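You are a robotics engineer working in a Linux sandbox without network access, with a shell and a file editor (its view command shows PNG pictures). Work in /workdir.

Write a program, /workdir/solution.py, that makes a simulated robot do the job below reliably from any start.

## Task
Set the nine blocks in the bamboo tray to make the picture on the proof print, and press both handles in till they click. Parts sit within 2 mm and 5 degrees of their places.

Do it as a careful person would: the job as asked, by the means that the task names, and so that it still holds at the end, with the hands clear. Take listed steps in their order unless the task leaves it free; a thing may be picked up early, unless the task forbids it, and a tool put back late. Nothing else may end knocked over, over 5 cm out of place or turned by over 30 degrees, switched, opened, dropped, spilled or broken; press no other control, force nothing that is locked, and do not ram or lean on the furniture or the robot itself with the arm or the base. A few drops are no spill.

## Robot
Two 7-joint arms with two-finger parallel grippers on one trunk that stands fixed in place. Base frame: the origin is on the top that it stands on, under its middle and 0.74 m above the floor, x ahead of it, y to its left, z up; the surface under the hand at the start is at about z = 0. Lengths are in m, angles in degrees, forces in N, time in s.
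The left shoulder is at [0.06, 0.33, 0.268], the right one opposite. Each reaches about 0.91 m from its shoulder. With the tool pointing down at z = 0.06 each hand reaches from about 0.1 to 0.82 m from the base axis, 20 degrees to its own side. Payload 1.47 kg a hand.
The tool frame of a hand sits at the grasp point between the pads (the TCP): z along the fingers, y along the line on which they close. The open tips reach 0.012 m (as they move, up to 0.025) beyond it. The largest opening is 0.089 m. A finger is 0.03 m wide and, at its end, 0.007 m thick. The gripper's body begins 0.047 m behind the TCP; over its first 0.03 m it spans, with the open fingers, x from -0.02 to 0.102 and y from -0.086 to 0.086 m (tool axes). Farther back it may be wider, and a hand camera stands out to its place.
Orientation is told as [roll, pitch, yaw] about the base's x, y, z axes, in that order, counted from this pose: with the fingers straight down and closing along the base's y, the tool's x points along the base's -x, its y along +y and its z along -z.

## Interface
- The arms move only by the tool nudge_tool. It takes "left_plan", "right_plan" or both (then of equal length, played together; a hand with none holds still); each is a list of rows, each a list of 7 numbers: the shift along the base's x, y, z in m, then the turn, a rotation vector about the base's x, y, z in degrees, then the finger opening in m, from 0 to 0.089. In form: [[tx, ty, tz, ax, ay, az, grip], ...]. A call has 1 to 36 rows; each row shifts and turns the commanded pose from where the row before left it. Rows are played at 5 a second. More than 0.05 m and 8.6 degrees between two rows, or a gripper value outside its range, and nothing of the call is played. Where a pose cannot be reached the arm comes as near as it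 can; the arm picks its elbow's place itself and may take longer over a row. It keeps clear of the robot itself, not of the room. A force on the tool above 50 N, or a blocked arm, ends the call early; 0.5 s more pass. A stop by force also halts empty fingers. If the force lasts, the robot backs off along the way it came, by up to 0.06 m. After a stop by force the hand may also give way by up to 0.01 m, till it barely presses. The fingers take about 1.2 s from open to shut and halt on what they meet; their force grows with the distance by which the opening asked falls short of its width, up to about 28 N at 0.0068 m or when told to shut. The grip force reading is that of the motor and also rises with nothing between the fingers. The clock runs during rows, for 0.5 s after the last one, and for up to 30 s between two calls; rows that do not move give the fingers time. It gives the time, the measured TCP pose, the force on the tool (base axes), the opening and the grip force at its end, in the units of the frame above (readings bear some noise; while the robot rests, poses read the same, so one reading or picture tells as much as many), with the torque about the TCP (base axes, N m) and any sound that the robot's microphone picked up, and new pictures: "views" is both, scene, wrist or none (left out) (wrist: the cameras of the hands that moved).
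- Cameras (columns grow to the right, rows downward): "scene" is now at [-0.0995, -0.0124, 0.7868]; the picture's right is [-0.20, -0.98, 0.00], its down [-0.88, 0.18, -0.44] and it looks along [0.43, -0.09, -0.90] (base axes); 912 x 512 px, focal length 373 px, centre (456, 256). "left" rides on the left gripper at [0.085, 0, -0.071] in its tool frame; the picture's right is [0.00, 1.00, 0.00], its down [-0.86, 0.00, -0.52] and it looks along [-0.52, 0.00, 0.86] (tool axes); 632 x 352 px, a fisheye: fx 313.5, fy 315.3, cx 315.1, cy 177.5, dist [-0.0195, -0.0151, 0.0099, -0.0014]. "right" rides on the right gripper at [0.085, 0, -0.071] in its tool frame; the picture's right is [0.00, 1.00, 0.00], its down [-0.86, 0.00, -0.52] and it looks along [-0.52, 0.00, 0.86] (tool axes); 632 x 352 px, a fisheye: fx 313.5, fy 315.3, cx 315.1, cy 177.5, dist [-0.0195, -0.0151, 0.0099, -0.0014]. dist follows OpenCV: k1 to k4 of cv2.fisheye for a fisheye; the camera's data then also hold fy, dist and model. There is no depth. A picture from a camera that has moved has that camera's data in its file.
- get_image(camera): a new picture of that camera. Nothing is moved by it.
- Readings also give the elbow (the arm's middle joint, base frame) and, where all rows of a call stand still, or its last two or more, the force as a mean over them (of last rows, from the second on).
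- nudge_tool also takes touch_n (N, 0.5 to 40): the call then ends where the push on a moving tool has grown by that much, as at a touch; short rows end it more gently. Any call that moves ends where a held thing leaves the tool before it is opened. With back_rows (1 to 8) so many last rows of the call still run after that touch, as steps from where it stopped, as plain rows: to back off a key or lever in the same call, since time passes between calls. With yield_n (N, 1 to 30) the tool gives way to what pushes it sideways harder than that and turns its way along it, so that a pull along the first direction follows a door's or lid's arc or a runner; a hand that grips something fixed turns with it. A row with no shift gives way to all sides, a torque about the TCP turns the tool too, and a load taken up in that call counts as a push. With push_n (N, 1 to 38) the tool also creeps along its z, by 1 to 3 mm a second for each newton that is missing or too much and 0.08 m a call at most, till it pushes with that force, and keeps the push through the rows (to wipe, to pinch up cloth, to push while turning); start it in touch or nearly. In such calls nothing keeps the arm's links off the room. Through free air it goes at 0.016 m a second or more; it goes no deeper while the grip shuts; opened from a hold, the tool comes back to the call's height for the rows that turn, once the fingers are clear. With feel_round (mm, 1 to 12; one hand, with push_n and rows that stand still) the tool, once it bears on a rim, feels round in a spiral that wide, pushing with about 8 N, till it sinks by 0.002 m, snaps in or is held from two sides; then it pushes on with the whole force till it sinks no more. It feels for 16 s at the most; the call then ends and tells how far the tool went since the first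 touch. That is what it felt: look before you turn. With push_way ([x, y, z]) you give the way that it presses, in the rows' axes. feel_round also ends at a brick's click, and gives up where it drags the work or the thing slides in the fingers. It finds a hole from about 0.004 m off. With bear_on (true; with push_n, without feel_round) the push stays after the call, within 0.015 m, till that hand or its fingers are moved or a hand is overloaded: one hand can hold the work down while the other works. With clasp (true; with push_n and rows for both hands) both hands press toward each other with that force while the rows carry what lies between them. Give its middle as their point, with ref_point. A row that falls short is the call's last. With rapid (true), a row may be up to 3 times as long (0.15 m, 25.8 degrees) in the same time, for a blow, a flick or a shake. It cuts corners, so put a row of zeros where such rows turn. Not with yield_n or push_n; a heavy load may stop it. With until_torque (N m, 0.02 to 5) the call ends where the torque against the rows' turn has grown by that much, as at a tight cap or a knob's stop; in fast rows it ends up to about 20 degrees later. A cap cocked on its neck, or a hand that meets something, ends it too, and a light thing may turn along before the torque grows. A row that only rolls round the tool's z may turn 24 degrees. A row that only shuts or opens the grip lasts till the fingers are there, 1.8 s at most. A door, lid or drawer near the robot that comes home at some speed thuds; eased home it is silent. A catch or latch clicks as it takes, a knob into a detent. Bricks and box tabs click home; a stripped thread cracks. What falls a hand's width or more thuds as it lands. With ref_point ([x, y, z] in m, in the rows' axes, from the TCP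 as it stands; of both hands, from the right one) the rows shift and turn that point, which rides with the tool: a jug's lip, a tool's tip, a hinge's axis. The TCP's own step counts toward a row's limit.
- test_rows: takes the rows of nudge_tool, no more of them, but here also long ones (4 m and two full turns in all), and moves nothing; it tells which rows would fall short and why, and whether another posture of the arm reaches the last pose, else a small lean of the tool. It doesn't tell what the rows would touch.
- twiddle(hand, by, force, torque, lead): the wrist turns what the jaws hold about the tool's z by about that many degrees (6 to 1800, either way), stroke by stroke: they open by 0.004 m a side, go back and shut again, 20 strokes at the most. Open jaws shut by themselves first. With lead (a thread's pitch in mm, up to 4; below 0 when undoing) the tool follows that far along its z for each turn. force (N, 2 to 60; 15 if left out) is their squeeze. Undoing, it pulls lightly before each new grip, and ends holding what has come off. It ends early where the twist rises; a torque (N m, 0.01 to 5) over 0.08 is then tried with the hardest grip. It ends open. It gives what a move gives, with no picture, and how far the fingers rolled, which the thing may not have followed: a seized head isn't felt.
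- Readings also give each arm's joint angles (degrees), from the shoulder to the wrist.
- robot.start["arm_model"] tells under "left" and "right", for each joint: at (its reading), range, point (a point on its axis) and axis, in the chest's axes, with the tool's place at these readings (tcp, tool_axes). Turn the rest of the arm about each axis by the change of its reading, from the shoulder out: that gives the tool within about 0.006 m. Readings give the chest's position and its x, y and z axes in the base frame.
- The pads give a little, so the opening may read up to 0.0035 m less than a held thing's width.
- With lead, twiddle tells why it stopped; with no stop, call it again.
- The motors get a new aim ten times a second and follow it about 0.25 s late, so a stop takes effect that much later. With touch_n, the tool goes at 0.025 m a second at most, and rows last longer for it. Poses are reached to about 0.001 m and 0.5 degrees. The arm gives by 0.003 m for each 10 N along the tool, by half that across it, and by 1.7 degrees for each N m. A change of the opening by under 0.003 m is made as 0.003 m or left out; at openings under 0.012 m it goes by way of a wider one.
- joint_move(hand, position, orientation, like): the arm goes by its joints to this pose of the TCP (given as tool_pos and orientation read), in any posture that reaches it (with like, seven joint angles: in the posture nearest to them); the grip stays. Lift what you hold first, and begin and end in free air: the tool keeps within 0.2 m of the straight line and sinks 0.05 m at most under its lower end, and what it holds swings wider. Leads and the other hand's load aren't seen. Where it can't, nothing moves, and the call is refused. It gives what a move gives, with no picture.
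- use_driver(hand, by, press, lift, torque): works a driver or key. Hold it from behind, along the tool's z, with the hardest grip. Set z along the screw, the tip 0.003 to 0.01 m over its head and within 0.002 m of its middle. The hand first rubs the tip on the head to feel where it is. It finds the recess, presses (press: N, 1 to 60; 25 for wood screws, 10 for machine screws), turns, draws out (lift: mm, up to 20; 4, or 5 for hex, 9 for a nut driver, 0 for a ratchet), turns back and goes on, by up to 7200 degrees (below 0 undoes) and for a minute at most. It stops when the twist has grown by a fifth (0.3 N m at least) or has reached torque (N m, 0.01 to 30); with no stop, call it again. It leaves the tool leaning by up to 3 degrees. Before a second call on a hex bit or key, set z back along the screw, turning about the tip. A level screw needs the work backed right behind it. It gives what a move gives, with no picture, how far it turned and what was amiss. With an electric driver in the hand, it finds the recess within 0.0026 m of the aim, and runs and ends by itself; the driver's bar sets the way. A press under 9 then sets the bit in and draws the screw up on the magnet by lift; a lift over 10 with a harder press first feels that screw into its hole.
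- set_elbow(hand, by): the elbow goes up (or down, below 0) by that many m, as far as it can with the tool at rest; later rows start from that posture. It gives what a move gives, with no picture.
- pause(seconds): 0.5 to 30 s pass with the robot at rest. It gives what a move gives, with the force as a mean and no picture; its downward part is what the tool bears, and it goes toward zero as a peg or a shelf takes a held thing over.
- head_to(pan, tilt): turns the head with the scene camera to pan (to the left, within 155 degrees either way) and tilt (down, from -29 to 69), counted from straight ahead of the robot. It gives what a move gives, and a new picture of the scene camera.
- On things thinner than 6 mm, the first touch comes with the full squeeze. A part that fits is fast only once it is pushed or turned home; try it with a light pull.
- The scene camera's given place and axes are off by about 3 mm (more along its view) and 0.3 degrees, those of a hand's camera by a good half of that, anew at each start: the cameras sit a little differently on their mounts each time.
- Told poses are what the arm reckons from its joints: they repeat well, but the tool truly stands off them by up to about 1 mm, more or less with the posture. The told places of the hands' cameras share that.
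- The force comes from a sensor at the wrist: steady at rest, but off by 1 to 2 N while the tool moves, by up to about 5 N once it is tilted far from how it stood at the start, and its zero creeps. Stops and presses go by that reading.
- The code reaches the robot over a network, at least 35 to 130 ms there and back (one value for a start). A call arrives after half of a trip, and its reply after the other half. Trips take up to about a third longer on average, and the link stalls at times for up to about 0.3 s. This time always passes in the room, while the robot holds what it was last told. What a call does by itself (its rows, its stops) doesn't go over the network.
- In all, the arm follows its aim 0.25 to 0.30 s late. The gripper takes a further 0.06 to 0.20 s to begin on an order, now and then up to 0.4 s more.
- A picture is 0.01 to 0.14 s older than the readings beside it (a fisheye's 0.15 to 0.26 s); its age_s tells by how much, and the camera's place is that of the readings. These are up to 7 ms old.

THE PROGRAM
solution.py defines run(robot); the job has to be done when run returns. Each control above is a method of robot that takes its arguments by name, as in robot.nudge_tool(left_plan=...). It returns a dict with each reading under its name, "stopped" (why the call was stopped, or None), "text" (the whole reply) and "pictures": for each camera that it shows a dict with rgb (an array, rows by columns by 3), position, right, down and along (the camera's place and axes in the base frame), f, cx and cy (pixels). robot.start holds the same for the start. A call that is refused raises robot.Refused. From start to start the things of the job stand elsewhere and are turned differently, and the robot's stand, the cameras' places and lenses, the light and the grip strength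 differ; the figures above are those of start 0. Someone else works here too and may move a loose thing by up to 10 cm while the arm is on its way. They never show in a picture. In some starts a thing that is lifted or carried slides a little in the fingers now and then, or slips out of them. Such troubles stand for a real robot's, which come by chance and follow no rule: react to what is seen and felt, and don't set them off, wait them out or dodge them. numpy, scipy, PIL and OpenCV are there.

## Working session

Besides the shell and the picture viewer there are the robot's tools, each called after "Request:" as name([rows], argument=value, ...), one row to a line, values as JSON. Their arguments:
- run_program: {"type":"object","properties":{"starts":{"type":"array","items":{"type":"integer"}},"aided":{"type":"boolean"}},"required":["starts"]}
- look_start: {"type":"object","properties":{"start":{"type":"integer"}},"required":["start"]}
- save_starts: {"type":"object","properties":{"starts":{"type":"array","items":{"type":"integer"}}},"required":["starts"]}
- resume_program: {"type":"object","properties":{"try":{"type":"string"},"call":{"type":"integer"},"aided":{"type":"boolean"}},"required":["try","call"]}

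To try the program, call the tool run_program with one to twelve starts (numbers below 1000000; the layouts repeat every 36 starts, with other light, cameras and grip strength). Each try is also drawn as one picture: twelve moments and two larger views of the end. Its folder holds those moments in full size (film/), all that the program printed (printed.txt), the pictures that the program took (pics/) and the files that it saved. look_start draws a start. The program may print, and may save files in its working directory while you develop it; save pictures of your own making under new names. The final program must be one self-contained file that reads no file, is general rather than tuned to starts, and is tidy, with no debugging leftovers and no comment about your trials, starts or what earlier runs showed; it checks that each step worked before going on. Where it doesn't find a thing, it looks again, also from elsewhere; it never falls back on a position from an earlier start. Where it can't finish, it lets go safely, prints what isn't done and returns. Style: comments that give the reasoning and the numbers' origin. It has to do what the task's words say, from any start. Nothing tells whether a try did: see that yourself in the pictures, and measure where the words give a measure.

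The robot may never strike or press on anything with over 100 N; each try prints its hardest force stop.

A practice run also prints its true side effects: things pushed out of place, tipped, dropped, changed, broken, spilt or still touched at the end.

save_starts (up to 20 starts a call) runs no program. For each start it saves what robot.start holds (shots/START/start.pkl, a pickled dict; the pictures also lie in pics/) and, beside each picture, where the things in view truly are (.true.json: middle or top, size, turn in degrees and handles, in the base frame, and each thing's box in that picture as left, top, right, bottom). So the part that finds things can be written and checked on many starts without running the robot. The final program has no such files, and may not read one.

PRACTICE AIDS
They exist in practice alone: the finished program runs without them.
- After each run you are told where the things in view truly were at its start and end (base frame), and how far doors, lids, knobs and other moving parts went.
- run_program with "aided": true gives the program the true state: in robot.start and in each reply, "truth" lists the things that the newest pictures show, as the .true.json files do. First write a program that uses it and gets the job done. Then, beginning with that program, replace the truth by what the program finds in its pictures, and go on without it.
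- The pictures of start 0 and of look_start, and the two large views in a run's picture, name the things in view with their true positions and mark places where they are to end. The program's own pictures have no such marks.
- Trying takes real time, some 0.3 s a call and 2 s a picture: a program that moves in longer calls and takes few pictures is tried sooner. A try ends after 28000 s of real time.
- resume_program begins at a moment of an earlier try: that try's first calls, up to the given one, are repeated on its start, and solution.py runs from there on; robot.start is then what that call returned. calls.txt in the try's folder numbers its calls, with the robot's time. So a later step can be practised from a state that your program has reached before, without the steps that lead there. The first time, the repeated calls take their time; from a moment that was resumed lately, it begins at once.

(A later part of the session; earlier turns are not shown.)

```bash
cd /workdir; cat src/p1_geometry.py src/p3_motion.py
```

```text
import collections
import contextlib
import copy
import functools
import itertools
import re

import cv2
import numpy as np
from scipy.sparse.csgraph import dijkstra
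from scipy.spatial.distance import cdist
from scipy.spatial.transform import Rotation

# ------------------------------------------------------------------------------------------
# The parts, in m, as measured in rectified close-up pictures
# ------------------------------------------------------------------------------------------
BLOCK = np.array([.023, .023, .006])     # half sizes; a block's frame is at its middle, with the
#                                          picture on +z, its right along +x and its top along +y
FACE = .0228                             # half width of that picture
TRAY = np.array([.124, .098, .008])      # half sizes; the tray's frame is on its top face
POCKET, PITCH, POCKET_DEPTH = .0236, .060, .004          # half width: 0.6 mm of play a side
HOLE_X, HOLE_Y, HOLE_R = .108, .040, .00425
BOARD = np.array([.350, .125, .0055])    # half sizes; the board's frame is on top of the holder,
HOLDER = np.array([.0445, .054, .005])   # a plate with four holes near the board's +x end
HOLDER_AT, HOLDER_HOLE_X = .290, .028
BOARD_TOP = 2 * BOARD[2]
HOLDER_TOP, TRAY_TOP = BOARD_TOP + 2 * HOLDER[2], BOARD_TOP + 2 * TRAY[2]
# The print is a square card that leans back; its frame is at the middle of its picture.
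TILE, CARD, CARD_ABOVE, PRINT_HEIGHT, PRINT_SLOPE = .082, .150, .011, .124, 60
# A handle's frame is at its middle, y along the bar, z up when it stands.
BAR_AT, BAR, BAR_ROUND = np.array([0, 0, .0155]), np.array([.007, .052, .0065]), .002
POST_Z, POST = -.0025, np.array([.0068, .0068, .0115])
PEG_R, PEG_LENGTH, HANDLE_FOOT = .004, .008, -.022
LOOSE_DEPTH = .007                       # how far the pegs go in before the catch resists

X, Y, Z = np.eye(3)
DOWN = np.diag([-1., 1., -1.])           # the tool's axes at orientation [0, 0, 0]


# ------------------------------------------------------------------------------------------
# Poses (4 x 4 matrices) and solids
# ------------------------------------------------------------------------------------------
def pose(p=(0, 0, 0), R=np.eye(3)):
    T = np.eye(4)
    T[:3, :3], T[:3, 3] = R, p
    return T


def turn(axis, degrees):
    """A pose that only turns about an axis through the origin."""
    return pose(R=Rotation.from_rotvec(np.radians(degrees) * np.asarray(axis, float)).as_matrix())


def flat(x, y, z, yaw):
    return pose((x, y, z)) @ turn(Z, yaw)


def levelled(T, z):
    return flat(*T[:2, 3], z, np.degrees(np.arctan2(T[1, 0], T[0, 0])))


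def inv(T):
    return pose(-T[:3, 3] @ T[:3, :3], T[:3, :3].T)


def apply(T, points):
    """Points (n, 3) under one pose, or under each of a stack of poses."""
    return np.asarray(points) @ np.swapaxes(T[..., :3, :3], -1, -2) + (
        T[:3, 3] if T.ndim == 2 else T[..., None, :3, 3])


def shifted(T, by):
    return pose(by) @ T


def varied(T, x):
    """T shifted by x[:3] and turned about its own origin by the rotation vector x[3:] (rad)."""
    return pose(T[:3, 3] + x[:3], Rotation.from_rotvec(x[3:]).as_matrix() @ T[:3, :3])


def difference(A, B):
    """The x for which varied(A, x) is B."""
    return np.r_[B[:3, 3] - A[:3, 3], Rotation.from_matrix(B[:3, :3] @ A[:3, :3].T).as_rotvec()]


def apart(A, B):
    """Distance (m) and angle (degrees) between two poses."""
    d = difference(A, B)
    return np.linalg.norm(d[:3]), np.degrees(np.linalg.norm(d[3:]))


def tilt(axis):
    """Degrees between a unit vector and straight up."""
    return np.degrees(np.arccos(np.clip(axis[2], -1, 1)))


def unit(v):
    return v / np.maximum(np.linalg.norm(v, axis=-1, keepdims=True), 1e-12)


def lattice(*axes):
    return np.array(list(itertools.product(*axes)), float)


def ball_row(a, b, radius, n):
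    return np.c_[np.linspace(a, b, n), np.full(n, radius)]


def dots(points):
    """Points as balls (x, y, z, radius) of no size."""
    return np.c_[points, np.zeros(len(points))]


def moved_balls(T, balls):
    centres = apply(T, balls[:, :3])
    return np.concatenate([centres, np.broadcast_to(balls[:, 3:], centres.shape[:-1] + (1,))], -1)


def moved_boxes(T, boxes):
    return [(T @ at, half) for at, half in boxes]


class Solids:
    """Boxes (pose, half sizes) and balls that stand in the way of a hand, or of a view."""

    def __init__(self, boxes=(), balls=()):
        self.boxes, self.balls = list(boxes), np.reshape(balls, (-1, 4))
        poses = np.reshape([inv(T) for T, _ in self.boxes], (-1, 4, 4))
        self.into = poses[:, :3].transpose(2, 1, 0).reshape(4, 3 * len(poses))
        self.half = np.reshape([half for _, half in self.boxes], (-1, 3)).T

    def __add__(self, other):
        return Solids(self.boxes + other.boxes, np.vstack([self.balls, other.balls]))

    def local(self, points):
        """The points in the frame of each box, as (points, 3, boxes)."""
        return (points @ self.into[:3] + self.into[3]).reshape(len(points), *self.half.shape)

    def gap(self, balls):
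        """The least distance to any solid, for each set (..., n, 4) of balls."""
        every = balls.reshape(-1, 4)
        d = np.abs(self.local(every[:, :3])) - self.half
        to_boxes = np.sqrt((np.maximum(d, 0) ** 2).sum(1)) + np.minimum(d.max(1), 0)
        to_balls = cdist(every[:, :3], self.balls[:, :3]) - self.balls[:, 3]
        least = np.minimum(to_boxes.min(1, initial=1), to_balls.min(1, initial=1))
        return (least - every[:, 3]).reshape(balls.shape[:-1]).min(-1)

    def headroom(self, points):
        """How far each set (..., n, 3) of points could sink before it meets a level box."""
        local = self.local(points.reshape(-1, 3))
        over = (np.abs(local[:, :2]) < self.half[:2]).all(1)
        return np.where(over, local[:, 2] - self.half[2], 1).reshape(*points.shape[:-2], -1).min(-1)

    def hide(self, eye, points):
        """For each point: does the line from the eye to it pass through a solid?"""
        start = self.local(eye[None])
        way = self.local(points) - start + 1e-12
        a, b = (-self.half - start) / way, (self.half - start) / way
        enters, leaves = np.minimum(a, b).max(1), np.maximum(a, b).min(1)
        to = self.balls[:, :3] - eye
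        along = unit(points - eye) @ to.T
        near = np.clip(along, 0, np.linalg.norm(points - eye, axis=1, keepdims=True))
        return (((enters < leaves) & (enters < 1) & (leaves > 0)).any(1)
                | ((to ** 2).sum(1) - 2 * near * along + near ** 2 < self.balls[:, 3] ** 2).any(1))


# ------------------------------------------------------------------------------------------
# The robot's shape and kinematics
# ------------------------------------------------------------------------------------------
# Link offsets: robot.start["arm_model"] wound back to all joints at zero, where the axes
# are z, y, z, y, z, y, z. The left arm counts its z joints the other way round.
UPPER, FORE, WRIST = np.array([[.0525, 0, .293], [-.0775, 0, .3425], [-.076, 0, .2468]])
FLIP = np.diag([-1., -1., 1.])
CAMERA_AT = np.array([.085, 0, -.071])                   # in the tool's frame
CAMERA_AXES = np.array([[0, 1, 0], [-.8564, 0, -.5163], [-.5163, 0, .8564]]).T

# Outlines as balls (x, y, z, radius), laid over side views of the robot. These are links 2 to 6
# of the right arm, each in its own frame; the left arm is its mirror image.
LINK_BALLS = [
    np.vstack([ball_row((0, .07, 0), (0, .07, .11), .049, 3), [[0, .03, 0, .05], [0, .02, .115, .05]]]),
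    np.vstack([ball_row((0, 0, .16), (.015, 0, .225), .048, 2), [[.0525, .005, .293, .054]]]),
    np.vstack([ball_row((0, -.075, 0), (-.0775, -.075, .085), .049, 3),
               ball_row((-.0775, -.025, .085), (-.0775, 0, .145), .048, 2)]),
    np.vstack([ball_row((0, 0, -.15), (0, -.015, -.11), .043, 2),
               ball_row((0, -.05, -.07), (0, -.058, 0), .037, 3)]),
    np.vstack([ball_row((-.076, 0, .075), (-.076, 0, -.015), .043, 4),
               [[-.035, 0, .01, .045], [0, 0, 0, .038]]])]
BODY_BALLS = np.vstack([ball_row((0, -.032, -.068), (0, .032, -.068), .027, 4),
                        ball_row((0, -.022, -.100), (0, .022, -.100), .035, 3),
                        ball_row((0, -.014, -.135), (0, .014, -.135), .040, 2),
                        ball_row((-.043, 0, -.092), (-.043, 0, -.110), .019, 2),
                        ball_row((.048, 0, -.113), (.072, 0, -.098), .012, 3),
                        [[.093, 0, -.081, .021]]])
# The mast between the arms: a foot, a bracket that juts forward and a pole that leans back.
MAST = Solids([(pose((-.016, 0, .096)), np.array([.094, .026, .014]))],
              np.vstack([ball_row((0, 0, 0), (0, 0, .035), .053, 3),
                         ball_row((0, 0, .1), (-.16, 0, .72), .024, 26),
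                         ball_row((-.15, 0, .72), (-.12, 0, .85), .085, 3)]))


def tip_reach(width):
    """How far the finger tips stand beyond the TCP (touched down on the table at each opening)."""
    return float(np.interp(width, [0, .014, .030, .046, .058, .070, .089],
                           [.0250, .0252, .0250, .0235, .0215, .0188, .0123]))


def finger_boxes(width):
    """The fingers in the tool's frame: a thin end, and a thicker part 8 mm farther back."""
    tip = tip_reach(width)
    return [box for s in (-1, 1) for box in (
        (pose((0, s * (width / 2 + .0035), tip - .020)), np.array([.015, .0035, .020])),
        (pose((0, s * (width / 2 + .0060), tip - .026)), np.array([.015, .0060, .018])))]


def finger_balls(width):
    """Points on the fingers' edges, and balls on their linkages, in the tool's frame."""
    tip, inner = tip_reach(width), width / 2
    across = np.linspace(-.015, .015, 7)
    points = np.vstack([lattice(across[1:-1], (inner, inner + .007), [tip]),
                        lattice(across[::6], (inner, inner + .007), [tip - .002]),
                        lattice(across[::2], (inner, inner + .012), tip - np.array([.009, .02, .035]))])
    knuckle = (0, np.interp(width, [.014, .059, .089], [.046, .064, .074]),
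               np.interp(width, [.014, .059, .089], [-.046, -.056, -.067]))
    one = np.vstack([dots(points), ball_row((0, inner + .009, tip - .05), knuckle, .014, 3)])
    return np.vstack([one, one * [1, -1, 1, 1]])


def axis_turns(axis, angles):
    """A stack of rotation matrices about the y (1) or z (2) axis."""
    i, j = (2, 0) if axis == 1 else (0, 1)
    R = np.zeros((len(angles), 3, 3))
    R[:, axis, axis] = 1
    R[:, i, i] = R[:, j, j] = np.cos(angles)
    R[:, j, i] = np.sin(angles)
    R[:, i, j] = -R[:, j, i]
    return R


def stacked(p, R):
    T = np.tile(np.eye(4), (len(R), 1, 1))
    T[:, :3, :3], T[:, :3, 3] = R, p
    return T


class Kinematics:
    """One arm. Joint angles are in degrees, as the robot reads them."""

    def __init__(self, side, start):
        model = start['arm_model'][side]
        self.shoulder = np.add(start['chest position'], model['point'][0])
        self.signs = np.where(np.arange(7) % 2 == 0, np.sign(model['axis'][0][2]), 1.)
        self.low, self.high = np.array(model['range']).T
        self.link_balls = [balls * [1, self.signs[0], 1, 1] for balls in LINK_BALLS]

    def links(self, q):
        """Poses of links 2 to 6 and of the tool, for postures (n, 7)."""
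        a = np.radians(np.atleast_2d(q) * self.signs).T
        R = list(itertools.accumulate((axis_turns(2 - j % 2, a[j]) for j in range(7)), np.matmul))
        elbow = self.shoulder + R[2] @ UPPER
        wrist = elbow + R[3] @ FORE
        return [stacked(p, r) for p, r in (
            (self.shoulder, R[1]), (self.shoulder, R[2]), (elbow, R[3]), (wrist, R[4]),
            (wrist, R[5]), (wrist + R[5] @ WRIST, R[6] @ FLIP))]

    def solve(self, T, step=3.):
        """All postures (n, 7) that reach T, for the last joint in steps. That joint fixes the
        wrist point, its distance the elbow angle, and the right angle between the fifth and
        the sixth axis the elbow's swivel (two ways); the shoulder can follow in two ways."""
        a7 = np.radians(np.arange(self.low[6] + 1, self.high[6], step))
        R6 = T[:3, :3] @ FLIP @ axis_turns(2, -a7)
        reach = T[:3, 3] - R6 @ WRIST - self.shoulder
        upper, fore = np.linalg.norm(UPPER), np.linalg.norm(FORE)
        bend = ((reach ** 2).sum(1) - upper ** 2 - fore ** 2) / (2 * upper * fore)
        a4 = (np.arccos(np.clip(bend, -1, 1)) + np.arctan2(UPPER[0], UPPER[2])
              - np.arctan2(FORE[0], FORE[2]))
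        R4 = axis_turns(1, a4)
        local = UPPER + R4 @ FORE
        lean = np.arctan2(local[:, 0], local[:, 2])[:, None]
        n, sixth = unit(reach), R6[:, :, 1]
        c = (n * sixth).sum(1)
        e = unit(sixth - c[:, None] * n)
        k = -c / np.sqrt(1 - c ** 2 + 1e-12) / np.tan(a4 - lean[:, 0])
        possible = (np.abs(bend) < 1) & (np.abs(k) < 1)
        found = []
        for swivel in (-1, 1):
            m = k[:, None] * e + swivel * np.sqrt(np.clip(1 - k ** 2, 0, 1))[:, None] * np.cross(n, e)
            R3 = np.stack([np.sin(lean) * n + np.cos(lean) * m, np.cross(n, m),
                           np.cos(lean) * n - np.sin(lean) * m], -1)
            R = np.swapaxes(R3 @ R4, 1, 2) @ R6
            a5, a6 = np.arctan2(-R[:, 0, 1], R[:, 1, 1]), np.arctan2(-R[:, 2, 0], R[:, 2, 2])
            for s in (-1, 1):
                a = np.c_[np.arctan2(s * R3[:, 1, 2], s * R3[:, 0, 2]),
                          s * np.arccos(np.clip(R3[:, 2, 2], -1, 1)),
                          np.arctan2(s * R3[:, 2, 1], -s * R3[:, 2, 0]), a4, a5, a6, a7]
                found.append(np.degrees(a[possible]) * self.signs)
        q = np.vstack(found)
        return q[self.slack(q) > 0]

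    def slack(self, q):
        """Degrees to the nearest joint limit."""
        return np.minimum(q - self.low, self.high - q).min(-1)

    def arm_balls(self, q):
        """The moving links as balls (postures, balls, 4), and the tool's poses."""
        *links, tool = self.links(q)
        return np.concatenate([moved_balls(*pair) for pair in zip(links, self.link_balls)], 1), tool

    def column_balls(self):
        """The column that carries the shoulder, its flange and the plugs at its back."""
        foot = self.shoulder * [1, 1, 0]
        return np.vstack([ball_row(foot, self.shoulder, .049, 9), [[*foot, .064]],
                          ball_row(foot + [-.05, 0, .02], foot + [-.08, 0, .02], .032, 2)])
# ------------------------------------------------------------------------------------------
# Moving the arms
# ------------------------------------------------------------------------------------------
OPEN = .089
CEILING_OF_PARTS = .068      # a handle that is seated in the tray, the tallest part, ends at 0.064
CRUISE = .085                # the lowest point of hand and load at the ends of a long move
ARM_GAP, FINGER_GAP = .010, .0015      # kept round the ball outlines, and at the tips in a grasp
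JOINT_WEIGHTS = np.array([1, 1, .7, .7, .4, .4, .3])     # about how far each joint moves things


class Trouble(Exception):
    """A step didn't work out; the caller looks again and tries anew."""


class Slip(Exception):
    """The load has left the fingers, so whatever was being done with it is over."""


class Arm(Kinematics):
    def __init__(self, side, start):
        super().__init__(side, start)
        self.side, self.outward = side, np.sign(self.shoulder[1])
        self.opening, self.load = OPEN, None         # the opening asked, and the part held
        self.read(start)
        self.aim = self.tool
        self.waypoints = self.spread_postures()

    def read(self, reply):
        angles = Rotation.from_euler('xyz', reply[self.side + '_orientation'], degrees=True)
        self.tool = pose(reply[self.side + '_tool_pos'], angles.as_matrix() @ DOWN)
        self.q = np.array(reply[self.side + '_joint angles'])
        self.width = reply[self.side + '_grip_width']
        self.force = np.array(reply[self.side + '_ft_force'])
        if self.load:
            self.load.pose = self.tool @ self.load.in_hand

    def unload(self):
        part, self.load = self.load, None
        part.in_hand, part.blur = None, np.inf
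        return part

    def spread_postures(self, count=500):
        """Postures with the hand pointing about down over the work area, to route through."""
        rng, found = np.random.default_rng(0), []
        while len(found) < count:
            place = rng.uniform((.1, -.2, .12), (.5, .55, rng.choice((.16, .42)))) * (1, self.outward, 1)
            q = self.solve(varied(flat(*place, rng.uniform(0, 360)) @ pose(R=DOWN),
                                  np.r_[0, 0, 0, rng.normal(0, .15, 3)]), 12)
            q = q[self.slack(q) > 10]
            found += list(rng.permutation(q)[:2])
        return np.array(found)

    def hand_balls(self, width=None):
        """Gripper and load in the tool's frame; with a width, the bare gripper at that opening."""
        balls = [BODY_BALLS, finger_balls(self.width if width is None else width)]
        if self.load and width is None:
            balls.append(moved_balls(self.load.in_hand, self.load.outline))
        return np.vstack(balls)

    def solids(self, q=None, width=None):
        """The whole arm as an obstacle."""
        links, tool = self.arm_balls(self.q if q is None else q)
        tool = self.tool if q is None else tool[0]
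        hand = self.hand_balls(width)
        return Solids(moved_boxes(tool, finger_boxes(self.width if width is None else width)),
                      np.vstack([links[0], moved_balls(tool, hand[hand[:, 3] > 0])]))

    def own_gap(self, links, hand):
        """Distance of the wrist and the hand from this arm's own column and upper arm."""
        outer = np.concatenate([links[:, -len(LINK_BALLS[-1]):], hand[:, hand[0, :, 3] > 0]], 1)
        upper = links[:, :len(LINK_BALLS[0]) + len(LINK_BALLS[1])]
        between = np.linalg.norm(outer[:, :, None, :3] - upper[:, None, :, :3], axis=-1)
        return np.minimum((between - outer[:, :, None, 3] - upper[:, None, :, 3]).min((1, 2)),
                          Solids(balls=self.column_balls()).gap(np.concatenate([outer, hand], 1)))

    def postures(self, T, solids, hand):
        """The postures that reach T with the links clear, and how awkward each one is."""
        q = self.solve(T, 4)
        q = q[self.slack(q) > 5]
        if not len(q):
            return q, np.zeros(0)
        links, _ = self.arm_balls(q)
        gap = np.minimum(solids.gap(links), self.own_gap(
            links, np.broadcast_to(moved_balls(T, hand), (len(q), *hand.shape))))
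        # The controller shifts the elbow a little during rows: so room to spare counts, and
        # so does distance from the joint limits, a stretched elbow and a straight wrist.
        room = np.min([self.slack(q), q[:, 3] - 20, np.abs(q[:, 5]) - 10], 0)
        cost = 3 * np.maximum(25 - room, 0) + 2000 * np.maximum(.05 - gap, 0)
        return q[gap > ARM_GAP], cost[gap > ARM_GAP]

    def approach(self, poses, solids, hand):
        """Like postures, for the first pose, if the arm can go on from it to the others."""
        q, cost = self.postures(poses[-1], solids, hand)
        for T in poses[-2::-1]:
            if not len(q):
                break
            before, own = self.postures(T, solids, hand)
            jump = cdist(before, q, 'chebyshev')
            onward = np.where(jump < 25, cost, np.inf).min(1, initial=np.inf)
            q, cost = before[onward < np.inf], np.maximum(own, onward)[onward < np.inf]
        return q, cost

    def effort(self, q, cost, since=None):
        """The cost of the best of some postures, with the way there."""
        way = np.linalg.norm((q - (self.q if since is None else since)) * JOINT_WEIGHTS, axis=1)
        return np.min(cost + way, initial=np.inf)

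    def route(self, goals, cost, solids):
        """Postures from here to the best goal, joined by clear straight lines in joint space.
        Lines are checked only once they lie on the shortest route."""
        hand = self.hand_balls()

        def spare(q):
            links, tool = self.arm_balls(q)
            balls = moved_balls(tool, hand)
            lowest = (balls[..., 2] - balls[..., 3]).min(1)
            return np.min([solids.gap(links) - ARM_GAP, solids.gap(balls) - ARM_GAP,
                           self.own_gap(links, balls), lowest - CEILING_OF_PARTS], 0), lowest

        best = np.argsort(cost + np.linalg.norm((goals - self.q) * JOINT_WEIGHTS, axis=1))
        best = best[np.unique(np.round(goals[best] / 25), axis=0, return_index=True)[1]]
        nodes = np.vstack([self.q, goals[best], self.waypoints])
        room, lowest = spare(nodes)
        ends = np.arange(1, 1 + len(best))
        # Each stop costs a little, and with a load a high one costs more: what slips falls less far.
        toll = 10 + (600 * np.maximum(lowest - .12, 0) if self.load else 0 * lowest)
        length = cdist(nodes * JOINT_WEIGHTS, nodes * JOINT_WEIGHTS) + toll[:, None]
        length[:, 1 + len(best):][:, room[1 + len(best):] < 0] = np.inf
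        clear = set()
        for _ in range(150):
            far, before = dijkstra(length, indices=0, return_predecessors=True)
            path = [ends[np.argmin(far[ends] + cost[best])]]
            if far[path[0]] == np.inf:
                break
            while path[0]:
                path.insert(0, before[path[0]])
            for a, b in zip(path, path[1:]):
                if (a, b) not in clear:
                    steps = int(np.abs((nodes[b] - nodes[a]) * JOINT_WEIGHTS).sum() / 2.5) + 2
                    room_on_line, height = spare(np.linspace(nodes[a], nodes[b], steps))
                    too_high = self.load and height.max() > max(lowest[a], lowest[b]) + .06
                    # An end that is already tight may be left, or reached, by a line no tighter.
                    if too_high or room_on_line.min() < min(0, room[a], room[b]) - .001:
                        length[a, b] = np.inf
                        break
                    clear.add((a, b))
            else:
                return nodes[path]
        raise Trouble(f'no clear way for the {self.side} arm')


class Mover:
    """The robot's calls, with the readings kept."""

    def __init__(self, robot):
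        self.robot = robot
        self.arms = self.left, self.right = Arm('left', robot.start), Arm('right', robot.start)
        self.clicks = 0

    def other(self, arm):
        return self.right if arm is self.left else self.left

    def call(self, control, **arguments):
        try:
            reply = getattr(self.robot, control)(**arguments)
        except self.robot.Refused as refusal:
            raise Trouble(f'{control} was refused: {refusal}')
        for arm in self.arms:
            arm.read(reply)
            # Rows count from the commanded pose; after a stop that is no longer where they led.
            off, turned = apart(arm.aim, arm.tool)
            if reply['stopped'] or off > .003 or turned > 2:
                arm.aim = arm.tool
        self.clicks += len(re.findall('heard:.*(snap|click)', reply['text']))
        for arm in self.arms:
            if arm.load and (arm.width < arm.load.width - .005 or 'held thing left' in str(reply['stopped'])):
                part = arm.unload()
                part.missing = True
                raise Slip(f'the {part.name} slipped out of the fingers')
        return reply

    def swing(self, arm, route):
        """Follow a route. joint_move picks its own way, so it is given short pieces; one that
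        it refuses is played as rows along the tool's path."""
        for a, b in zip(route, route[1:]):
            stops = np.linspace(a, b, int(np.abs((b - a) * JOINT_WEIGHTS).max() / 35) + 2)
            for since, q in zip(stops, stops[1:]):
                path = arm.links(np.linspace(since, q, 31)[1:])[-1]
                angles = Rotation.from_matrix(path[-1, :3, :3] @ DOWN).as_euler('xyz', degrees=True)
                try:
                    reply = self.call('joint_move', hand=arm.side, position=path[-1, :3, 3].tolist(),
                                      orientation=angles.tolist(), like=q.tolist())
                except Trouble:
                    reply = self.play(arm, path)
                if reply['stopped'] or apart(arm.tool, path[-1])[0] > .005:
                    raise Trouble(f'the {arm.side} arm stopped on its way: {reply["stopped"]}')
                arm.aim = path[-1]
                if np.abs(arm.q - q).max() > 30:
                    raise Trouble(f'the {arm.side} arm came out in another posture')

    def play(self, arm, poses, **options):
        """One row to each of the poses. Rows are played to 0.1 mm, so they are rounded here,
        and each makes up for the rounding of the one before."""
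        rows = []
        for T in poses:
            d = difference(arm.aim, T)
            shift, spin = np.round(d[:3], 4), np.round(np.degrees(d[3:]), 1)
            arm.aim = varied(arm.aim, np.r_[shift, np.radians(spin)])
            rows.append([*shift.tolist(), *spin.tolist(), arm.opening])
        return self.call('nudge_tool', **{arm.side + '_plan': rows}, **options)

    def line(self, arm, T, step=.02, opening=None, **options):
        """Move the tool straight to T, in rows of about that step."""
        arm.opening = arm.opening if opening is None else opening
        way, turned = apart(arm.aim, T)
        shares = np.linspace(0, 1, min(int(max(way / step, turned / 6)), 35) + 2)[1:]
        return self.play(arm, [varied(arm.aim, s * difference(arm.aim, T)) for s in shares], **options)

    def grip(self, arm, opening):
        return self.line(arm, arm.aim, opening=opening)

    def steer(self, arm, T, step=.02, **options):
        """Like line, but make up for how far the tool stands off its aim, some 0.5 mm. That
        stays the same for as long as the joints keep turning the same way."""
        return self.line(arm, varied(T, difference(arm.tool, arm.aim)), step, **options)
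```

```bash
cd /workdir; cat src/p2_vision.py
```

```text
# ------------------------------------------------------------------------------------------
# Pictures
# ------------------------------------------------------------------------------------------
CELL = .002                  # m a pixel in the top views that are searched
WOOD = np.array([.21, -.30])             # the table's log(red / green) and log(blue / green)
BRIGHTER = np.ones(3) / np.sqrt(3)


def chroma(rgb):
    """log(red / green) and log(blue / green): shade drops out. The 8 calms the noise of dark pixels."""
    return np.log((rgb[..., ::2] + 8) / (rgb[..., 1:2] + 8))


def ramp(value, low, high):
    return np.clip((value - low) / (high - low), 0, 1).astype(np.float32)


def vividness(rgb):
    """0 for the colours of board, walls, table and tray, which lie on one line of chroma from
    bluish grey to bamboo; 1 for paint that is well off that line."""
    return ramp(np.linalg.norm(off_line(chroma(rgb), (-.08, .12), (.28, -.52)), axis=-1), .09, .22)


def off_line(points, a, b):
    way = np.subtract(b, a)
    return points - a - np.clip((points - a) @ way / (way @ way), 0, 1)[..., None] * way


def brownness(rgb):
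    """1 for the handles' red brown, which lies a little to the red side of that line."""
    red, blue = chroma(rgb).transpose(2, 0, 1)
    off = red + .7 * blue
    return ramp(off, .03, .11) * ramp(off, .40, .30) * ramp(red, .05, .12)


def blurred(image, sigma):
    return cv2.GaussianBlur(image, (0, 0), sigma)


def white_balance(rgb):
    """Gains that give the table, the commonest colour near WOOD, its usual colour."""
    rgb = blurred(np.float32(rgb), 1)[::3, ::3]
    colours, wood = chroma(rgb[rgb[..., 1] > 50]), WOOD
    for radius in (.15, .1, .06, .04, .04):
        near = colours[np.linalg.norm(colours - wood, axis=1) < radius]
        wood = np.median(near, 0) if len(near) else wood
    return np.exp(np.insert(WOOD - wood, 1, 0))


class View:
    """A picture from a hand's fisheye camera, with the parts of the robot that block its sight."""

    def __init__(self, picture, gains=(1, 1, 1), offset=(0, 0, 0), blocked=Solids()):
        self.rgb = blurred(picture['rgb'] * np.float32(gains), .6)
        axes = np.transpose([picture[name] for name in ('right', 'down', 'along')])
        self.pose = pose(picture['position'], axes) @ pose(offset)
        self.blocked = blocked
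        self.focal = np.float32([picture['f'], picture['fy']])
        self.centre = np.float32([picture['cx'], picture['cy']]) - .5     # OpenCV counts from a pixel's middle
        self.bend = np.float32([*picture['dist'][::-1], 1])

    @property
    def eye(self):
        return self.pose[:3, 3]

    def changed(self, **attributes):
        view = copy.copy(self)
        vars(view).update(attributes)
        return view

    def handles_alone(self):
        """This view with red brown black and all else white; shadows don't show in it."""
        return self.changed(rgb=np.dstack([255 * (1 - blurred(brownness(blurred(self.rgb, .7)), .8))] * 3))

    def project(self, points):
        c = np.float32((points - self.eye) @ self.pose[:3, :3])
        radius = np.hypot(c[..., 0], c[..., 1]) + np.float32(1e-9)
        angle = np.arctan2(radius, c[..., 2])
        stretch = angle * np.polyval(self.bend, np.minimum(angle, 1.5) ** 2) / radius
        return self.centre + self.focal * stretch[..., None] * c[..., :2]

    def frames(self, points):
        """Which points lie in the picture, whose corners outside the image circle are black."""
        uv, size = self.project(points), np.array(self.rgb.shape[1::-1])
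        return ((uv > 3) & (uv < size - 4)).all(-1) & (
            np.linalg.norm(uv - self.centre, axis=-1) < size[0] / 2 - 6)

    def sees(self, points, others=Solids()):
        return self.frames(points) & ~(self.blocked + others).hide(self.eye, points)

    def sample(self, points, image=None):
        """The image's values at points (rows, columns, 3)."""
        return cv2.remap(self.rgb if image is None else image, self.project(points), None, cv2.INTER_LINEAR)

    def pixel(self, points):
        """The size of a pixel, in m, at the distance of the points."""
        return np.linalg.norm(points - self.eye, axis=-1) / self.focal[0]

    def blur(self, point):
        """The length of a pixel on a level face at that point."""
        return self.pixel(point) / max(unit(self.eye - point)[2], .1)

    def at_height(self, point, z):
        """The point at height z that is seen in line with the given one."""
        return self.eye + (point - self.eye) * (z - self.eye[2]) / (point[2] - self.eye[2])


class TopView:
    """A view redrawn on a level plane: rows run along y, columns along x."""

    def __init__(self, view, z, others):
        reach = np.clip(2.2 * view.eye[2], .35, .5)         # beyond that the view is too slanted
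        steps = np.arange(-reach, reach, CELL)
        self.points = np.dstack([*np.meshgrid(view.eye[0] + steps, view.eye[1] + steps),
                                 np.full((len(steps),) * 2, z)])
        coarse = self.points[2::4, 2::4]
        seen = view.sees(coarse.reshape(-1, 3), others).reshape(coarse.shape[:2])
        seen &= np.linalg.norm(coarse[..., :2] - view.eye[:2], axis=-1) < reach
        seen = cv2.resize(np.uint8(seen), (len(steps),) * 2, interpolation=cv2.INTER_NEAREST)
        x, y, w, h = cv2.boundingRect(seen) if seen.any() else (0, 0, 8, 8)
        self.points, self.seen = self.points[y:y + h, x:x + w], seen[y:y + h, x:x + w]
        self.rgb = view.sample(self.points, blurred(view.rgb, .4 * CELL * view.focal[0] / view.eye[2]))

    def relative_light(self):
        """Brightness as a share of what is usual within some 6 cm."""
        light = self.rgb.mean(-1)
        light = np.where(self.seen, light, np.median(light[self.seen > 0]) if self.seen.any() else 1)
        return light / (cv2.medianBlur(np.uint8(np.clip(light, 1, 255)), 61))

    def edge_field(self):
        """Edges as vectors of twice their angle, so that their sign doesn't matter. Their
        length levels off for steps over a tenth, which wood grain doesn't reach."""
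        gy, gx = np.gradient(np.log(self.rgb + 8), axis=(0, 1))
        field = np.dstack([(gx ** 2 - gy ** 2).sum(-1), (2 * gx * gy).sum(-1)])
        return blurred(field / ((gx ** 2 + gy ** 2).sum(-1, keepdims=True) + .06 ** 2), 1.2)

    def peaks(self, feature, stencil, yaws, count, spacing):
        """The level poses at which a stencil matches a feature image best, with their scores.
        stencil(yaw) gives a square image."""
        feature = np.float32(np.atleast_3d(feature) * cv2.erode(self.seen, np.ones((3, 3)))[..., None])
        rim = [len(stencil(0)) // 2] * 4
        feature = cv2.copyMakeBorder(feature, *rim, cv2.BORDER_CONSTANT)
        scores = np.array([cv2.matchTemplate(feature, np.float32(stencil(yaw)), cv2.TM_CCORR) for yaw in yaws])
        best, which = scores.max(0), scores.argmax(0)
        found = []
        for _ in range(count):
            _, score, _, (column, row) = cv2.minMaxLoc(best)
            found.append((score, flat(*self.points[row, column], yaws[which[row, column]])))
            cv2.circle(best, (column, row), int(spacing / CELL), 0, -1)
        return found


def stencil_points(reach, yaw):
    """The cells of a square stencil, in the frame of a thing that is turned by yaw."""
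    steps = np.arange(-int(reach / CELL), int(reach / CELL) + 1) * CELL
    return apply(turn(Z, -yaw), np.dstack([*np.meshgrid(steps, steps), np.zeros((len(steps),) * 2)]))


def contrast_stencil(inside, around):
    return inside / inside.sum() - around / around.sum()


# ------------------------------------------------------------------------------------------
# Things, and how their edges are fitted to pictures
# ------------------------------------------------------------------------------------------
def marks(points, facing, across, step=(0, 0, 0), beyond=(0, 0, 0)):
    """Points on edges, as (n, 5, 3): the point; the normal of its face; the way across the edge
    within that face; the colour step that way (zero if not known); and the normal of the face
    beyond, where the edge is a box's."""
    return np.stack(np.broadcast_arrays(points, facing, across, step, beyond), 1).astype(float)


def along_edge(middle, way, half, spacing):
    """Points along an edge, short of its ends, where other edges would disturb them."""
    half -= min(.003, half / 3)
    return middle + np.linspace(-half, half, int(2 * half / spacing) + 2)[:, None] * way


def box_marks(middle, half, spacing, step=(0, 0, 0)):
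    found = []
    for facing, across in itertools.product(np.vstack([np.eye(3), -np.eye(3)]), repeat=2):
        way = np.cross(facing, across)
        if way.any():
            points = along_edge(middle + (facing + across) * half, way, np.abs(way) @ half, spacing)
            found.append(marks(points, facing, across, step, across))
    return np.vstack(found)


def hole_marks(x):
    outward = np.array([apply(turn(Z, angle), X) for angle in range(0, 360, 30)])
    return np.vstack([marks(middle + HOLE_R * outward, Z, outward, BRIGHTER)
                      for middle in lattice((-x, x), (-HOLE_Y, HOLE_Y), [0])])


class Thing:
    """boxes and marks are in the thing's own frame; pose is None until it is found."""
    rounding = 0.
    sure = .6                # the quality of a check from which on it counts as seen

    def __init__(self, name, boxes, edge_marks):
        self.name, self.boxes, self.marks = name, boxes, edge_marks
        self.pose = self.seen_in = self.in_hand = None
        self.seat = None             # its pose in the tray's frame, once it sits there
        self.missing = True          # not yet found, or not where it was last seen
        self.blur = np.inf           # that of the view which the pose is from
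        self.outline = dots(np.vstack([
            apply(at, lattice(*(np.linspace(-h, h, min(int(h / .005), 10) + 2) for h in half))) for at, half in boxes]))

    def solids(self, grown=0., T=None):
        return Solids(moved_boxes(self.pose if T is None else T,
                                  [(at, half + grown) for at, half in self.boxes]))

    def settled(self, T, view, supports, most):
        """One picture gives distance less well than direction: so slide the thing along the
        line of sight, by that much at most, to the lowest place that its supports allow."""
        poses = np.array([pose(view.at_height(T[:3, 3], z), T[:3, :3])
                          for z in T[2, 3] + np.arange(-most, most, .0005)])
        lowest = np.argmax(supports.headroom(apply(poses, self.outline[:, :3])) > -.0003)
        return poses[lowest] if lowest else T

    def showing(self, T, eye):
        """The marks that face the eye. Where a box shows the face beyond as a mere sliver,
        its two edges can't be told apart, and only the outer one is kept."""
        to_eye = unit(apply(inv(T), eye) - self.marks[:, 0])
        facing, beyond = (self.marks[:, 1] * to_eye).sum(1), (self.marks[:, 4] * to_eye).sum(1)
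        outline = beyond < 0
        return np.where(outline, facing > 0, np.where(beyond > 0, np.minimum(facing, beyond) > .25, facing > .15))

    def sightlines(self, T, view, chosen):
        """The marks' points and the directions across them as the view sees them."""
        points, facing, across = apply(T, chosen[:, 0]), *(chosen[:, k] @ T[:3, :3].T for k in (1, 2))
        way = np.cross(facing, across)
        side = unit(np.cross(points - view.eye, way))
        side *= np.sign((side * across).sum(1, keepdims=True))
        return points + self.rounding * side, side, way

    def visible(self, T, view, others):
        chosen = self.marks[self.showing(T, view.eye)]
        points, side, _ = self.sightlines(T, view, chosen)
        beside = 2 * side * view.pixel(points)[:, None]
        return chosen[view.sees(points + beside, others) & view.sees(points - beside, others)], len(chosen)

    def edge_offsets(self, T, view, chosen, reach):
        """How many pixels off each mark the picture's edge lies, and how strong it is (its
        step per pixel as a share of the brightness). Near edges are favoured."""
        points, side, way = self.sightlines(T, view, chosen)
        pixel = view.pixel(points)[:, None, None]
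        steps = np.arange(-reach - 2, reach + 3)
        across = points[:, None] + pixel * steps[:, None] * side[:, None]
        colours = sum(view.sample(across + k * pixel * way[:, None]) for k in (-1.5, 0, 1.5))
        change = (colours[:, 2:] - colours[:, :-2]) / 2 / (colours.mean((1, 2), keepdims=True) + 60)
        step = chosen[:, None, 3]
        strength = np.where(step.any(-1), (change * step).sum(-1), np.linalg.norm(change, axis=-1))
        before, here, after = strength[:, :-2], strength[:, 1:-1], strength[:, 2:]
        crest = (here >= before) & (here > after) & (here > 0)
        best = np.argmax(crest * np.sqrt(np.abs(here)) * np.exp(-(steps[2:-2] / reach) ** 2), 1)
        before, here, after, crest = (a[np.arange(len(best)), best] for a in (before, here, after, crest))
        offset = best - reach + (after - before) / (2 * np.maximum(2 * here - before - after, 1e-9))
        return np.where(crest, offset, 0), crest * here, points, side / pixel[:, 0]

    def fit(self, T, views, others, spread, reach=.005, axes=np.eye(3)):
        """Move T until the marks lie on the pictures' edges. spread is how far T may be off,
        along (m) and about (degrees) the axes. Returns the pose, the share of the visible marks
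        that found their edge, and the share of the marks that are visible."""
        start = T
        prior = np.kron(np.eye(2), axes).T / np.r_[spread[:3], np.radians(spread[3:])][:, None]
        for k, share in enumerate((1, 1, .7, .5, .35, .25, 0, 0, 0)):
            if k % 3 == 0:
                chosen = [self.visible(T, view, others) for view in views]
                count = sum(len(found) for found, _ in chosen)
                if count < 12:
                    return start, 0., 0.
            rows, offsets, weights, scales = [], [], [], []
            for view, (found, _) in zip(views, chosen):
                if len(found):
                    pixels = int(np.clip(share * reach / np.median(view.pixel(apply(T, found[:, 0]))), 2, 16))
                    offset, strength, points, side = self.edge_offsets(T, view, found, pixels)
                    rows.append(np.c_[side, np.cross(points - T[:3, 3], side)])
                    offsets.append(offset)
                    weights.append(ramp(strength, .02, .08))
                    scales.append(np.full(len(found), .3 * pixels))
            J, offset, weight, scale = (np.concatenate(a) for a in (rows, offsets, weights, scales))
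            x = np.zeros(6)
            for _ in range(3):
                w = weight / (1 + ((offset - J @ x) / scale) ** 2) ** 2 / (1 + scale ** 2)
                x = np.linalg.solve((J.T * w) @ J + prior.T @ prior,
< truncated lines 288-331 >
...                                                  2 * normal[:, 0] * normal[:, 1]]
        return stencil

    def guesses(self, view, top):
        """The best matches of its edges, and for the very best the poses that look much alike."""
        found = [pose(view.at_height(T[:3, 3], self.height), T[:3, :3])
                 for _, T in top.peaks(top.edge_field(), self.stencil, range(0, 360, 4), 3, .03)]
        return found + [found[0] @ change for change in self.lookalikes]

    def check(self, T, view, others, supports, reach):
        T, support, shown = self.fit(levelled(T, self.height), [view], others, (.02, .02, .0003, .2, .2, 5), reach)
        at, half = self.boxes[-1]
        points = apply(T @ at, lattice(*[np.linspace(-.9, .9, 15)] * 2, [1]) * half)
        points = points[view.sees(points, others + Solids(moved_boxes(T, self.cargo)))]
        if len(points) < 10:
            return T, 0., shown
        coloured = np.mean(np.abs(chroma(view.sample(points[None]))[..., 1] - self.blue) < .2)
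        return T, support * ramp(shown, .15, .3) * ramp(coloured, .2, .4), shown


def make_tray():
    walls = [marks(along_edge(middle - POCKET * inward + (up - 1) * POCKET_DEPTH / 2 * Z,
                              np.cross(inward, Z), POCKET, .007), inward, up * Z, BRIGHTER)
             for middle in lattice(*[(-PITCH, 0, PITCH)] * 2, [0])
             for inward in (X, Y, -X, -Y) for up in (-1, 1)]
    middle = -TRAY[2] * Z
    return Plate('tray', [(pose(middle), TRAY)],
                 np.vstack([*walls, hole_marks(HOLE_X), box_marks(middle, TRAY, .007)]), TRAY_TOP,
                 [pose(PITCH * way) for way in (X, Y, -X, -Y)], -.40)


def make_board():
    parts = [(-HOLDER[2] * Z, HOLDER), (np.array([-HOLDER_AT, 0, BOARD[2] - HOLDER_TOP]), BOARD)]
    return Plate('board', [(pose(middle), half) for middle, half in parts],
                 np.vstack([hole_marks(HOLDER_HOLE_X), *(box_marks(*part, .007) for part in parts)]), HOLDER_TOP,
                 [turn(Z, angle) for angle in (90, 180, 270)], .06)


class Print(Thing):
    """The proof print: nine tiles, with white lines between them and a white margin."""

    def __init__(self):
        lines = [marks(along_edge(at * across, np.cross(across, Z), 1.5 * TILE, .008), Z, across, BRIGHTER)
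                 for across in (X, Y, -X, -Y) for at in (-TILE / 2 - .001, TILE / 2 - .001, 1.5 * TILE)]
        # The box takes in the stand, which reaches 0.17 m behind the card's face.
        super().__init__('print', [(pose((0, CARD_ABOVE, -.085)), np.array([CARD, CARD, .085]))], np.vstack(lines))

    def guesses(self, view, top):
        """It stands ahead of the robot and faces it: try those places for paint within a margin."""
        paint = blurred(vividness(view.rgb), 2) - .5
        inner = lattice(*[np.linspace(-1.35, 1.35, 6) * TILE] * 2, [0])
        margin = np.vstack([along_edge(1.62 * TILE * across, np.cross(across, Z), 1.5 * TILE, .04)
                            for across in (X, Y, -X, -Y)])
        places = lattice(np.arange(.3, .85, .01), np.arange(-.6, .6, .01), [PRINT_HEIGHT])
        found = []
        for yaw in range(-130, -49, 8):
            R = turn(Z, yaw) @ turn(X, PRINT_SLOPE)
            score = sum(sign * view.sample(places[:, None] + apply(R, points), paint).mean(1)
                        for sign, points in ((1, inner), (-1, margin)))
            found.append((score.max(), shifted(R, places[score.argmax()])))
        return [T for _, T in sorted(found, key=lambda entry: -entry[0])[:3]]

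    def check(self, T, view, others, supports, reach):
        T, support, shown = self.fit(T, [view], others, (.02, .02, .002, .5, .5, 8), 2 * reach)
        return T, support * ramp(shown, .15, .3), shown


def face_points(count, half):
    """A grid on a square, in rows from its top; the outer 5 % are left out, as the print's
    lines cover them."""
    steps = ((np.arange(count) + .5) / count * 2 - 1) * .95 * half
    return np.dstack([*np.meshgrid(steps, -steps), np.zeros((count, count))])


def shifts(most, count):
    return np.array([pose(shift) for shift in lattice(*[np.linspace(-most, most, count)] * 2, [0])])


def signature(faces):
    """Unit vectors that say what faces (..., n, n, 3) look like. Half is their layout of hue,
    which glare leaves alone; half is their pattern, less smooth waves of white light."""
    n = faces.shape[-2]
    waves = unit(np.cos(np.pi * np.outer(range(n // 4), np.arange(n) + .5) / n))
    waves = np.float32(np.kron(waves, waves))
    colours = np.swapaxes(faces.reshape(*faces.shape[:-3], n * n, 3), -1, -2)
    hue = colours - colours.mean(-2, keepdims=True)
    pattern = colours - colours.mean(-1, keepdims=True)
    pattern = pattern - (pattern.mean(-2, keepdims=True) @ waves.T) @ waves
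    return np.concatenate([unit(part.reshape(*faces.shape[:-3], -1)) for part in (hue, pattern)], -1) * .5 ** .5


class Block(Thing):
    """One block, known by its tile of the print."""
    COARSE, FINE = 10, 24
    width, depth = 2 * BLOCK[0], POCKET_DEPTH
    release = .052           # 3 mm a side, and the 7 mm of a finger, fit the 14 mm between blocks

    def __init__(self, row, column, tile):
        tile = np.float32(tile)
        gy, gx = np.gradient(blurred(tile, 1.), axis=(0, 1))
        angle = np.arctan2(2 * (gx * gy).sum(-1), (gx ** 2 - gy ** 2).sum(-1)) / 2
        step = gx * np.cos(angle)[..., None] + gy * np.sin(angle)[..., None]
        strength = np.linalg.norm(step, axis=-1)
        x, y = np.meshgrid(*[np.arange(len(tile))] * 2)
        behind, ahead = (cv2.remap(strength, *np.float32([x + s * np.cos(angle), y + s * np.sin(angle)]),
                                   cv2.INTER_LINEAR) for s in (-1, 1))
        crest = (strength > np.maximum(behind, ahead)) & (strength > .06 * tile.mean())
        crest[:3] = crest[-3:] = crest[:, :3] = crest[:, -3:] = False
        drawing = marks(face_points(len(tile), FACE)[crest] + BLOCK[2] * Z, Z,
                        np.dstack([np.cos(angle), -np.sin(angle), 0 * angle])[crest], unit(step[crest]))
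        super().__init__(f'block in row {row + 1}, column {column + 1}', [(pose(), BLOCK)],
                         np.vstack([box_marks(0 * Z, BLOCK - .0004, .003), drawing[::len(drawing) // 60 + 1]]))
        self.seats = [pose(((column - 1) * PITCH, (1 - row) * PITCH, BLOCK[2] - POCKET_DEPTH))]
        # A block that is turned left by quarter turns shows its tile turned that way.
        self.looks = {n: signature(np.array([np.rot90(cv2.resize(
            blurred(tile, .35 * len(tile) / n), (n, n), interpolation=cv2.INTER_LINEAR), k) for k in range(4)]))
            for n in (self.COARSE, self.FINE)}

    @staticmethod
    def faces(view, poses, n):
        """What the view shows where the faces of blocks at these poses would be."""
        points = apply(poses, face_points(n, FACE).reshape(-1, 3) + BLOCK[2] * Z)
        image = blurred(view.rgb, .3 * 2 * BLOCK[0] / n / view.pixel(poses[0, :3, 3]))
        return signature(view.sample(points, image).reshape(-1, n, n, 3))

    def likeness(self, view, poses):
        """For each pose: how like this block the view is there, turned by 0 to 3 quarters."""
        return self.faces(view, poses, self.FINE) @ self.looks[self.FINE].T

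    def shows_at(self, T, view, others):
        """Is it there, to 1.5 mm, and the right way round?"""
        likeness = self.likeness(view, T @ shifts(.0015, 3)).max(0)
        return likeness.argmax() == 0 and likeness[0] > .75

    def check(self, T, view, others, supports, reach):
        """A tile like the sun looks much the same turned and shifted. So every quarter turn that
        comes near the best is fitted, each from its own best shift."""
        trials = T @ shifts(.0045, 7)
        rough, found = self.likeness(view, trials), []
        for quarter in np.flatnonzero(rough.max(0) >= max(rough.max() - .12, min(rough.max(), .7))):
            T = trials[rough[:, quarter].argmax()] @ turn(Z, 90 * quarter)
            T, support, shown = self.fit(T, [view], others, (.01, .01, .006, 10, 10, 10), reach)
            likeness = self.likeness(view, T[None])[0]
            found.append((T, min(support + .3, ramp(likeness[0], .45, 1)) * (likeness.argmax() == 0), shown))
        T, quality, shown = max(found, key=lambda entry: entry[1])
        return self.settled(T, view, supports, 14 * view.pixel(T[:3, 3])), quality * ramp(shown, .4, .7), shown


def block_guesses(view, top, blocks, supports):
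    """Poses at which each of the blocks may be: patches that are painted or white, matched
    with the tiles at all turns, level and tipped."""
    paint = np.maximum(vividness(top.rgb), ramp(top.relative_light(), 1.2, 1.4))
    radius = np.linalg.norm(stencil_points(.044, 0), axis=-1)
    stencil = contrast_stencil(radius < .023, .5 * (radius > .034) * (radius < .044))
    tips = [pose()] + [turn(axis, 16) for axis in (X, Y, -X, -Y)]
    trials = np.array([shift @ tip @ turn(Z, yaw) @ pose(-BLOCK[2] * Z) for tip in tips
                       for shift in shifts(.009, 7) for yaw in range(0, 90, 10)])
    guesses = {block: [] for block in blocks}
    for score, at in top.peaks(paint, lambda yaw: stencil, [0], 14, .035):
        if score > .15:
            at = blocks[0].settled(at @ pose(-BLOCK[2] * Z), view, supports, .03) @ pose(BLOCK[2] * Z)
            faces = Block.faces(view, at @ trials, Block.COARSE)
            for block in blocks:
                likeness = (faces @ block.looks[Block.COARSE].T).reshape(len(tips), -1)
                for tip, best in enumerate(likeness.argmax(1)):
                    T = at @ trials[tip * len(trials) // len(tips) + best // 4] @ turn(Z, 90 * (best % 4))
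                    guesses[block].append((likeness[tip, best], T))
    return {block: [T for likeness, T in sorted(found, key=lambda entry: -entry[0])[:5] if likeness > .65]
            for block, found in guesses.items()}


class Handle(Thing):
    """A dark brown bar on two posts; its light pegs hardly stand out from wood."""
    rounding, sure = .0015, .45
    width, depth, release = 2 * BAR[0], PEG_LENGTH, .028

    def __init__(self, number):
        parts = [(BAR_AT, BAR)] + [(np.array([0, y, POST_Z]), POST) for y in (-HOLE_Y, HOLE_Y)]
        pegs = [(pose((0, y, HANDLE_FOOT + PEG_LENGTH / 2)), np.array([PEG_R, PEG_R, PEG_LENGTH / 2]))
                for y in (-HOLE_Y, HOLE_Y)]
        super().__init__(f'handle {number}', [(pose(middle), half) for middle, half in parts] + pegs,
                         np.vstack([box_marks(middle, half - self.rounding, .003, BRIGHTER) for middle, half in parts]))
        self.seats = [flat(x, 0, POST[2] - POST_Z, yaw) for x in (-HOLE_X, HOLE_X) for yaw in (0, 180)]

    def showing(self, T, eye):
        """Only its outline shows: edges with the face beyond turned away, and no part behind."""
        eye = apply(inv(T), eye)
        ray = unit(self.marks[:, 0] - eye)
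        side = self.marks[:, 1] * np.abs((self.marks[:, 2] * ray).sum(1, keepdims=True))
        side = unit(side + self.marks[:, 2] * np.abs((self.marks[:, 1] * ray).sum(1, keepdims=True)))
        past = self.marks[:, 0] + (self.rounding + .0015) * side
        return (((self.marks[:, 1] * ray).sum(1) < 0) & ((self.marks[:, 4] * ray).sum(1) > 0)
                & ~Solids(self.boxes[:3]).hide(eye, eye + 2 * (past - eye)))

    def guesses(self, view, top):
        """Brown bars, each taken as a handle's at all the ways in which it can lie or stand."""
        def stencil(yaw):
            x, y, _ = np.abs(stencil_points(.070, yaw)).transpose(2, 0, 1)
            return contrast_stencil((x < .007) & (y < .052),
                                    ((np.abs(x - .021) < .005) & (y < .028)) | ((x < .01) & (np.abs(y - .065) < .004)))
        found = []
        for score, at in top.peaks(brownness(blurred(top.rgb, .7)), stencil, range(0, 180, 6), 4, .025):
            for roll in (90, -90, 0, 180) * (score > .25):
                T = pose(R=at[:3, :3]) @ turn(Y, roll) @ pose(-BAR_AT)
                height = BOARD[2] - apply(T, self.outline[:, :3])[:, 2].min()
                found.append(shifted(T, view.at_height(at[:3, 3], height)))
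        return found

    def overlap(self, T, view, others):
        """How well the brown in the picture fills this outline and stays within it (0 to 1)."""
        ray = unit(T[:3, 3] - view.eye)
        across = unit(np.cross(ray, T[:3, 1]))
        points = T[:3, 3] + lattice(np.arange(-.04, .04, .002), np.arange(-.07, .07, .002)) @ [
            across, np.cross(across, ray)]
        points = points[view.sees(points, others)]
        inside, near = (Solids(self.solids(grown, T).boxes[:3]).hide(view.eye, 2 * points - view.eye)
                        for grown in (-.001, .003))
        around = Solids(self.solids(.02, T).boxes[:3]).hide(view.eye, 2 * points - view.eye) & ~near
        if not inside.any():
            return 0.
        brown = ramp(view.handles_alone.sample(points[None])[0, :, 0], 200, 130)
        return brown[inside].sum() / (inside.sum() + brown[around].sum())

    def rested(self, T, view, supports):
        """Its outline tells little of how it is tipped. But it either stands straight, or lies
        as low as what is under it allows."""
        along = unit(T[:3, 1] * [1, 1, 0])
        bar = pose(apply(T, BAR_AT), np.c_[np.cross(along, Z), along, Z])
        roll = 90 * round(np.degrees(np.arctan2(T[:3, 2] @ bar[:3, 0], T[2, 2])) / 90)
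        tips = lattice(range(-14, 15, 2), range(-30, 31, 3) if abs(roll) == 90 else [0])
        poses = bar @ stacked(0, Rotation.from_euler('XY', tips + (0, roll), degrees=True).as_matrix()) @ pose(-BAR_AT)
        weight_at = apply(poses, [.6 * BAR_AT])[:, 0, 2] - supports.headroom(apply(poses, self.outline[:, :3]))
        return self.settled(poses[weight_at.argmin()], view, supports, .03)

    def support_at(self, T, views, others):
        return self.fit(T, views, others, (.0003, .0003, .0003, .3, .3, .3), .0015)[1]

    def shows_at(self, T, view, others):
        return self.support_at(T, [view], others) > self.sure

    def fit_held(self, T, views, others, tool, reach=.008):
        T, _ = super().fit_held(T, [view.handles_alone for view in views], others, tool, reach)
        return super().fit_held(T, views, others, tool, .0015)

    def check(self, T, view, others, supports, reach):
        T = self.settled(T, view, supports, .03)
        for share, tipped in ((2, 10), (1, 1)):
            T, _, _ = self.fit(T, [view.handles_alone], others, (.01, .01, .001, tipped, tipped, 15), share * reach)
            T = self.rested(T, view, supports)
        T, support, shown = self.fit(T, [view], others, (.003, .003, .0005, .5, .5, 5), .0015)
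        # Seen from an end, one that stands looks just like one on its back, which is far rarer.
        likely = .8 if tilt(T[:3, 2]) > 150 else 1
        return T, likely * support * self.overlap(T, view, others) * ramp(shown, .4, .7), shown
```

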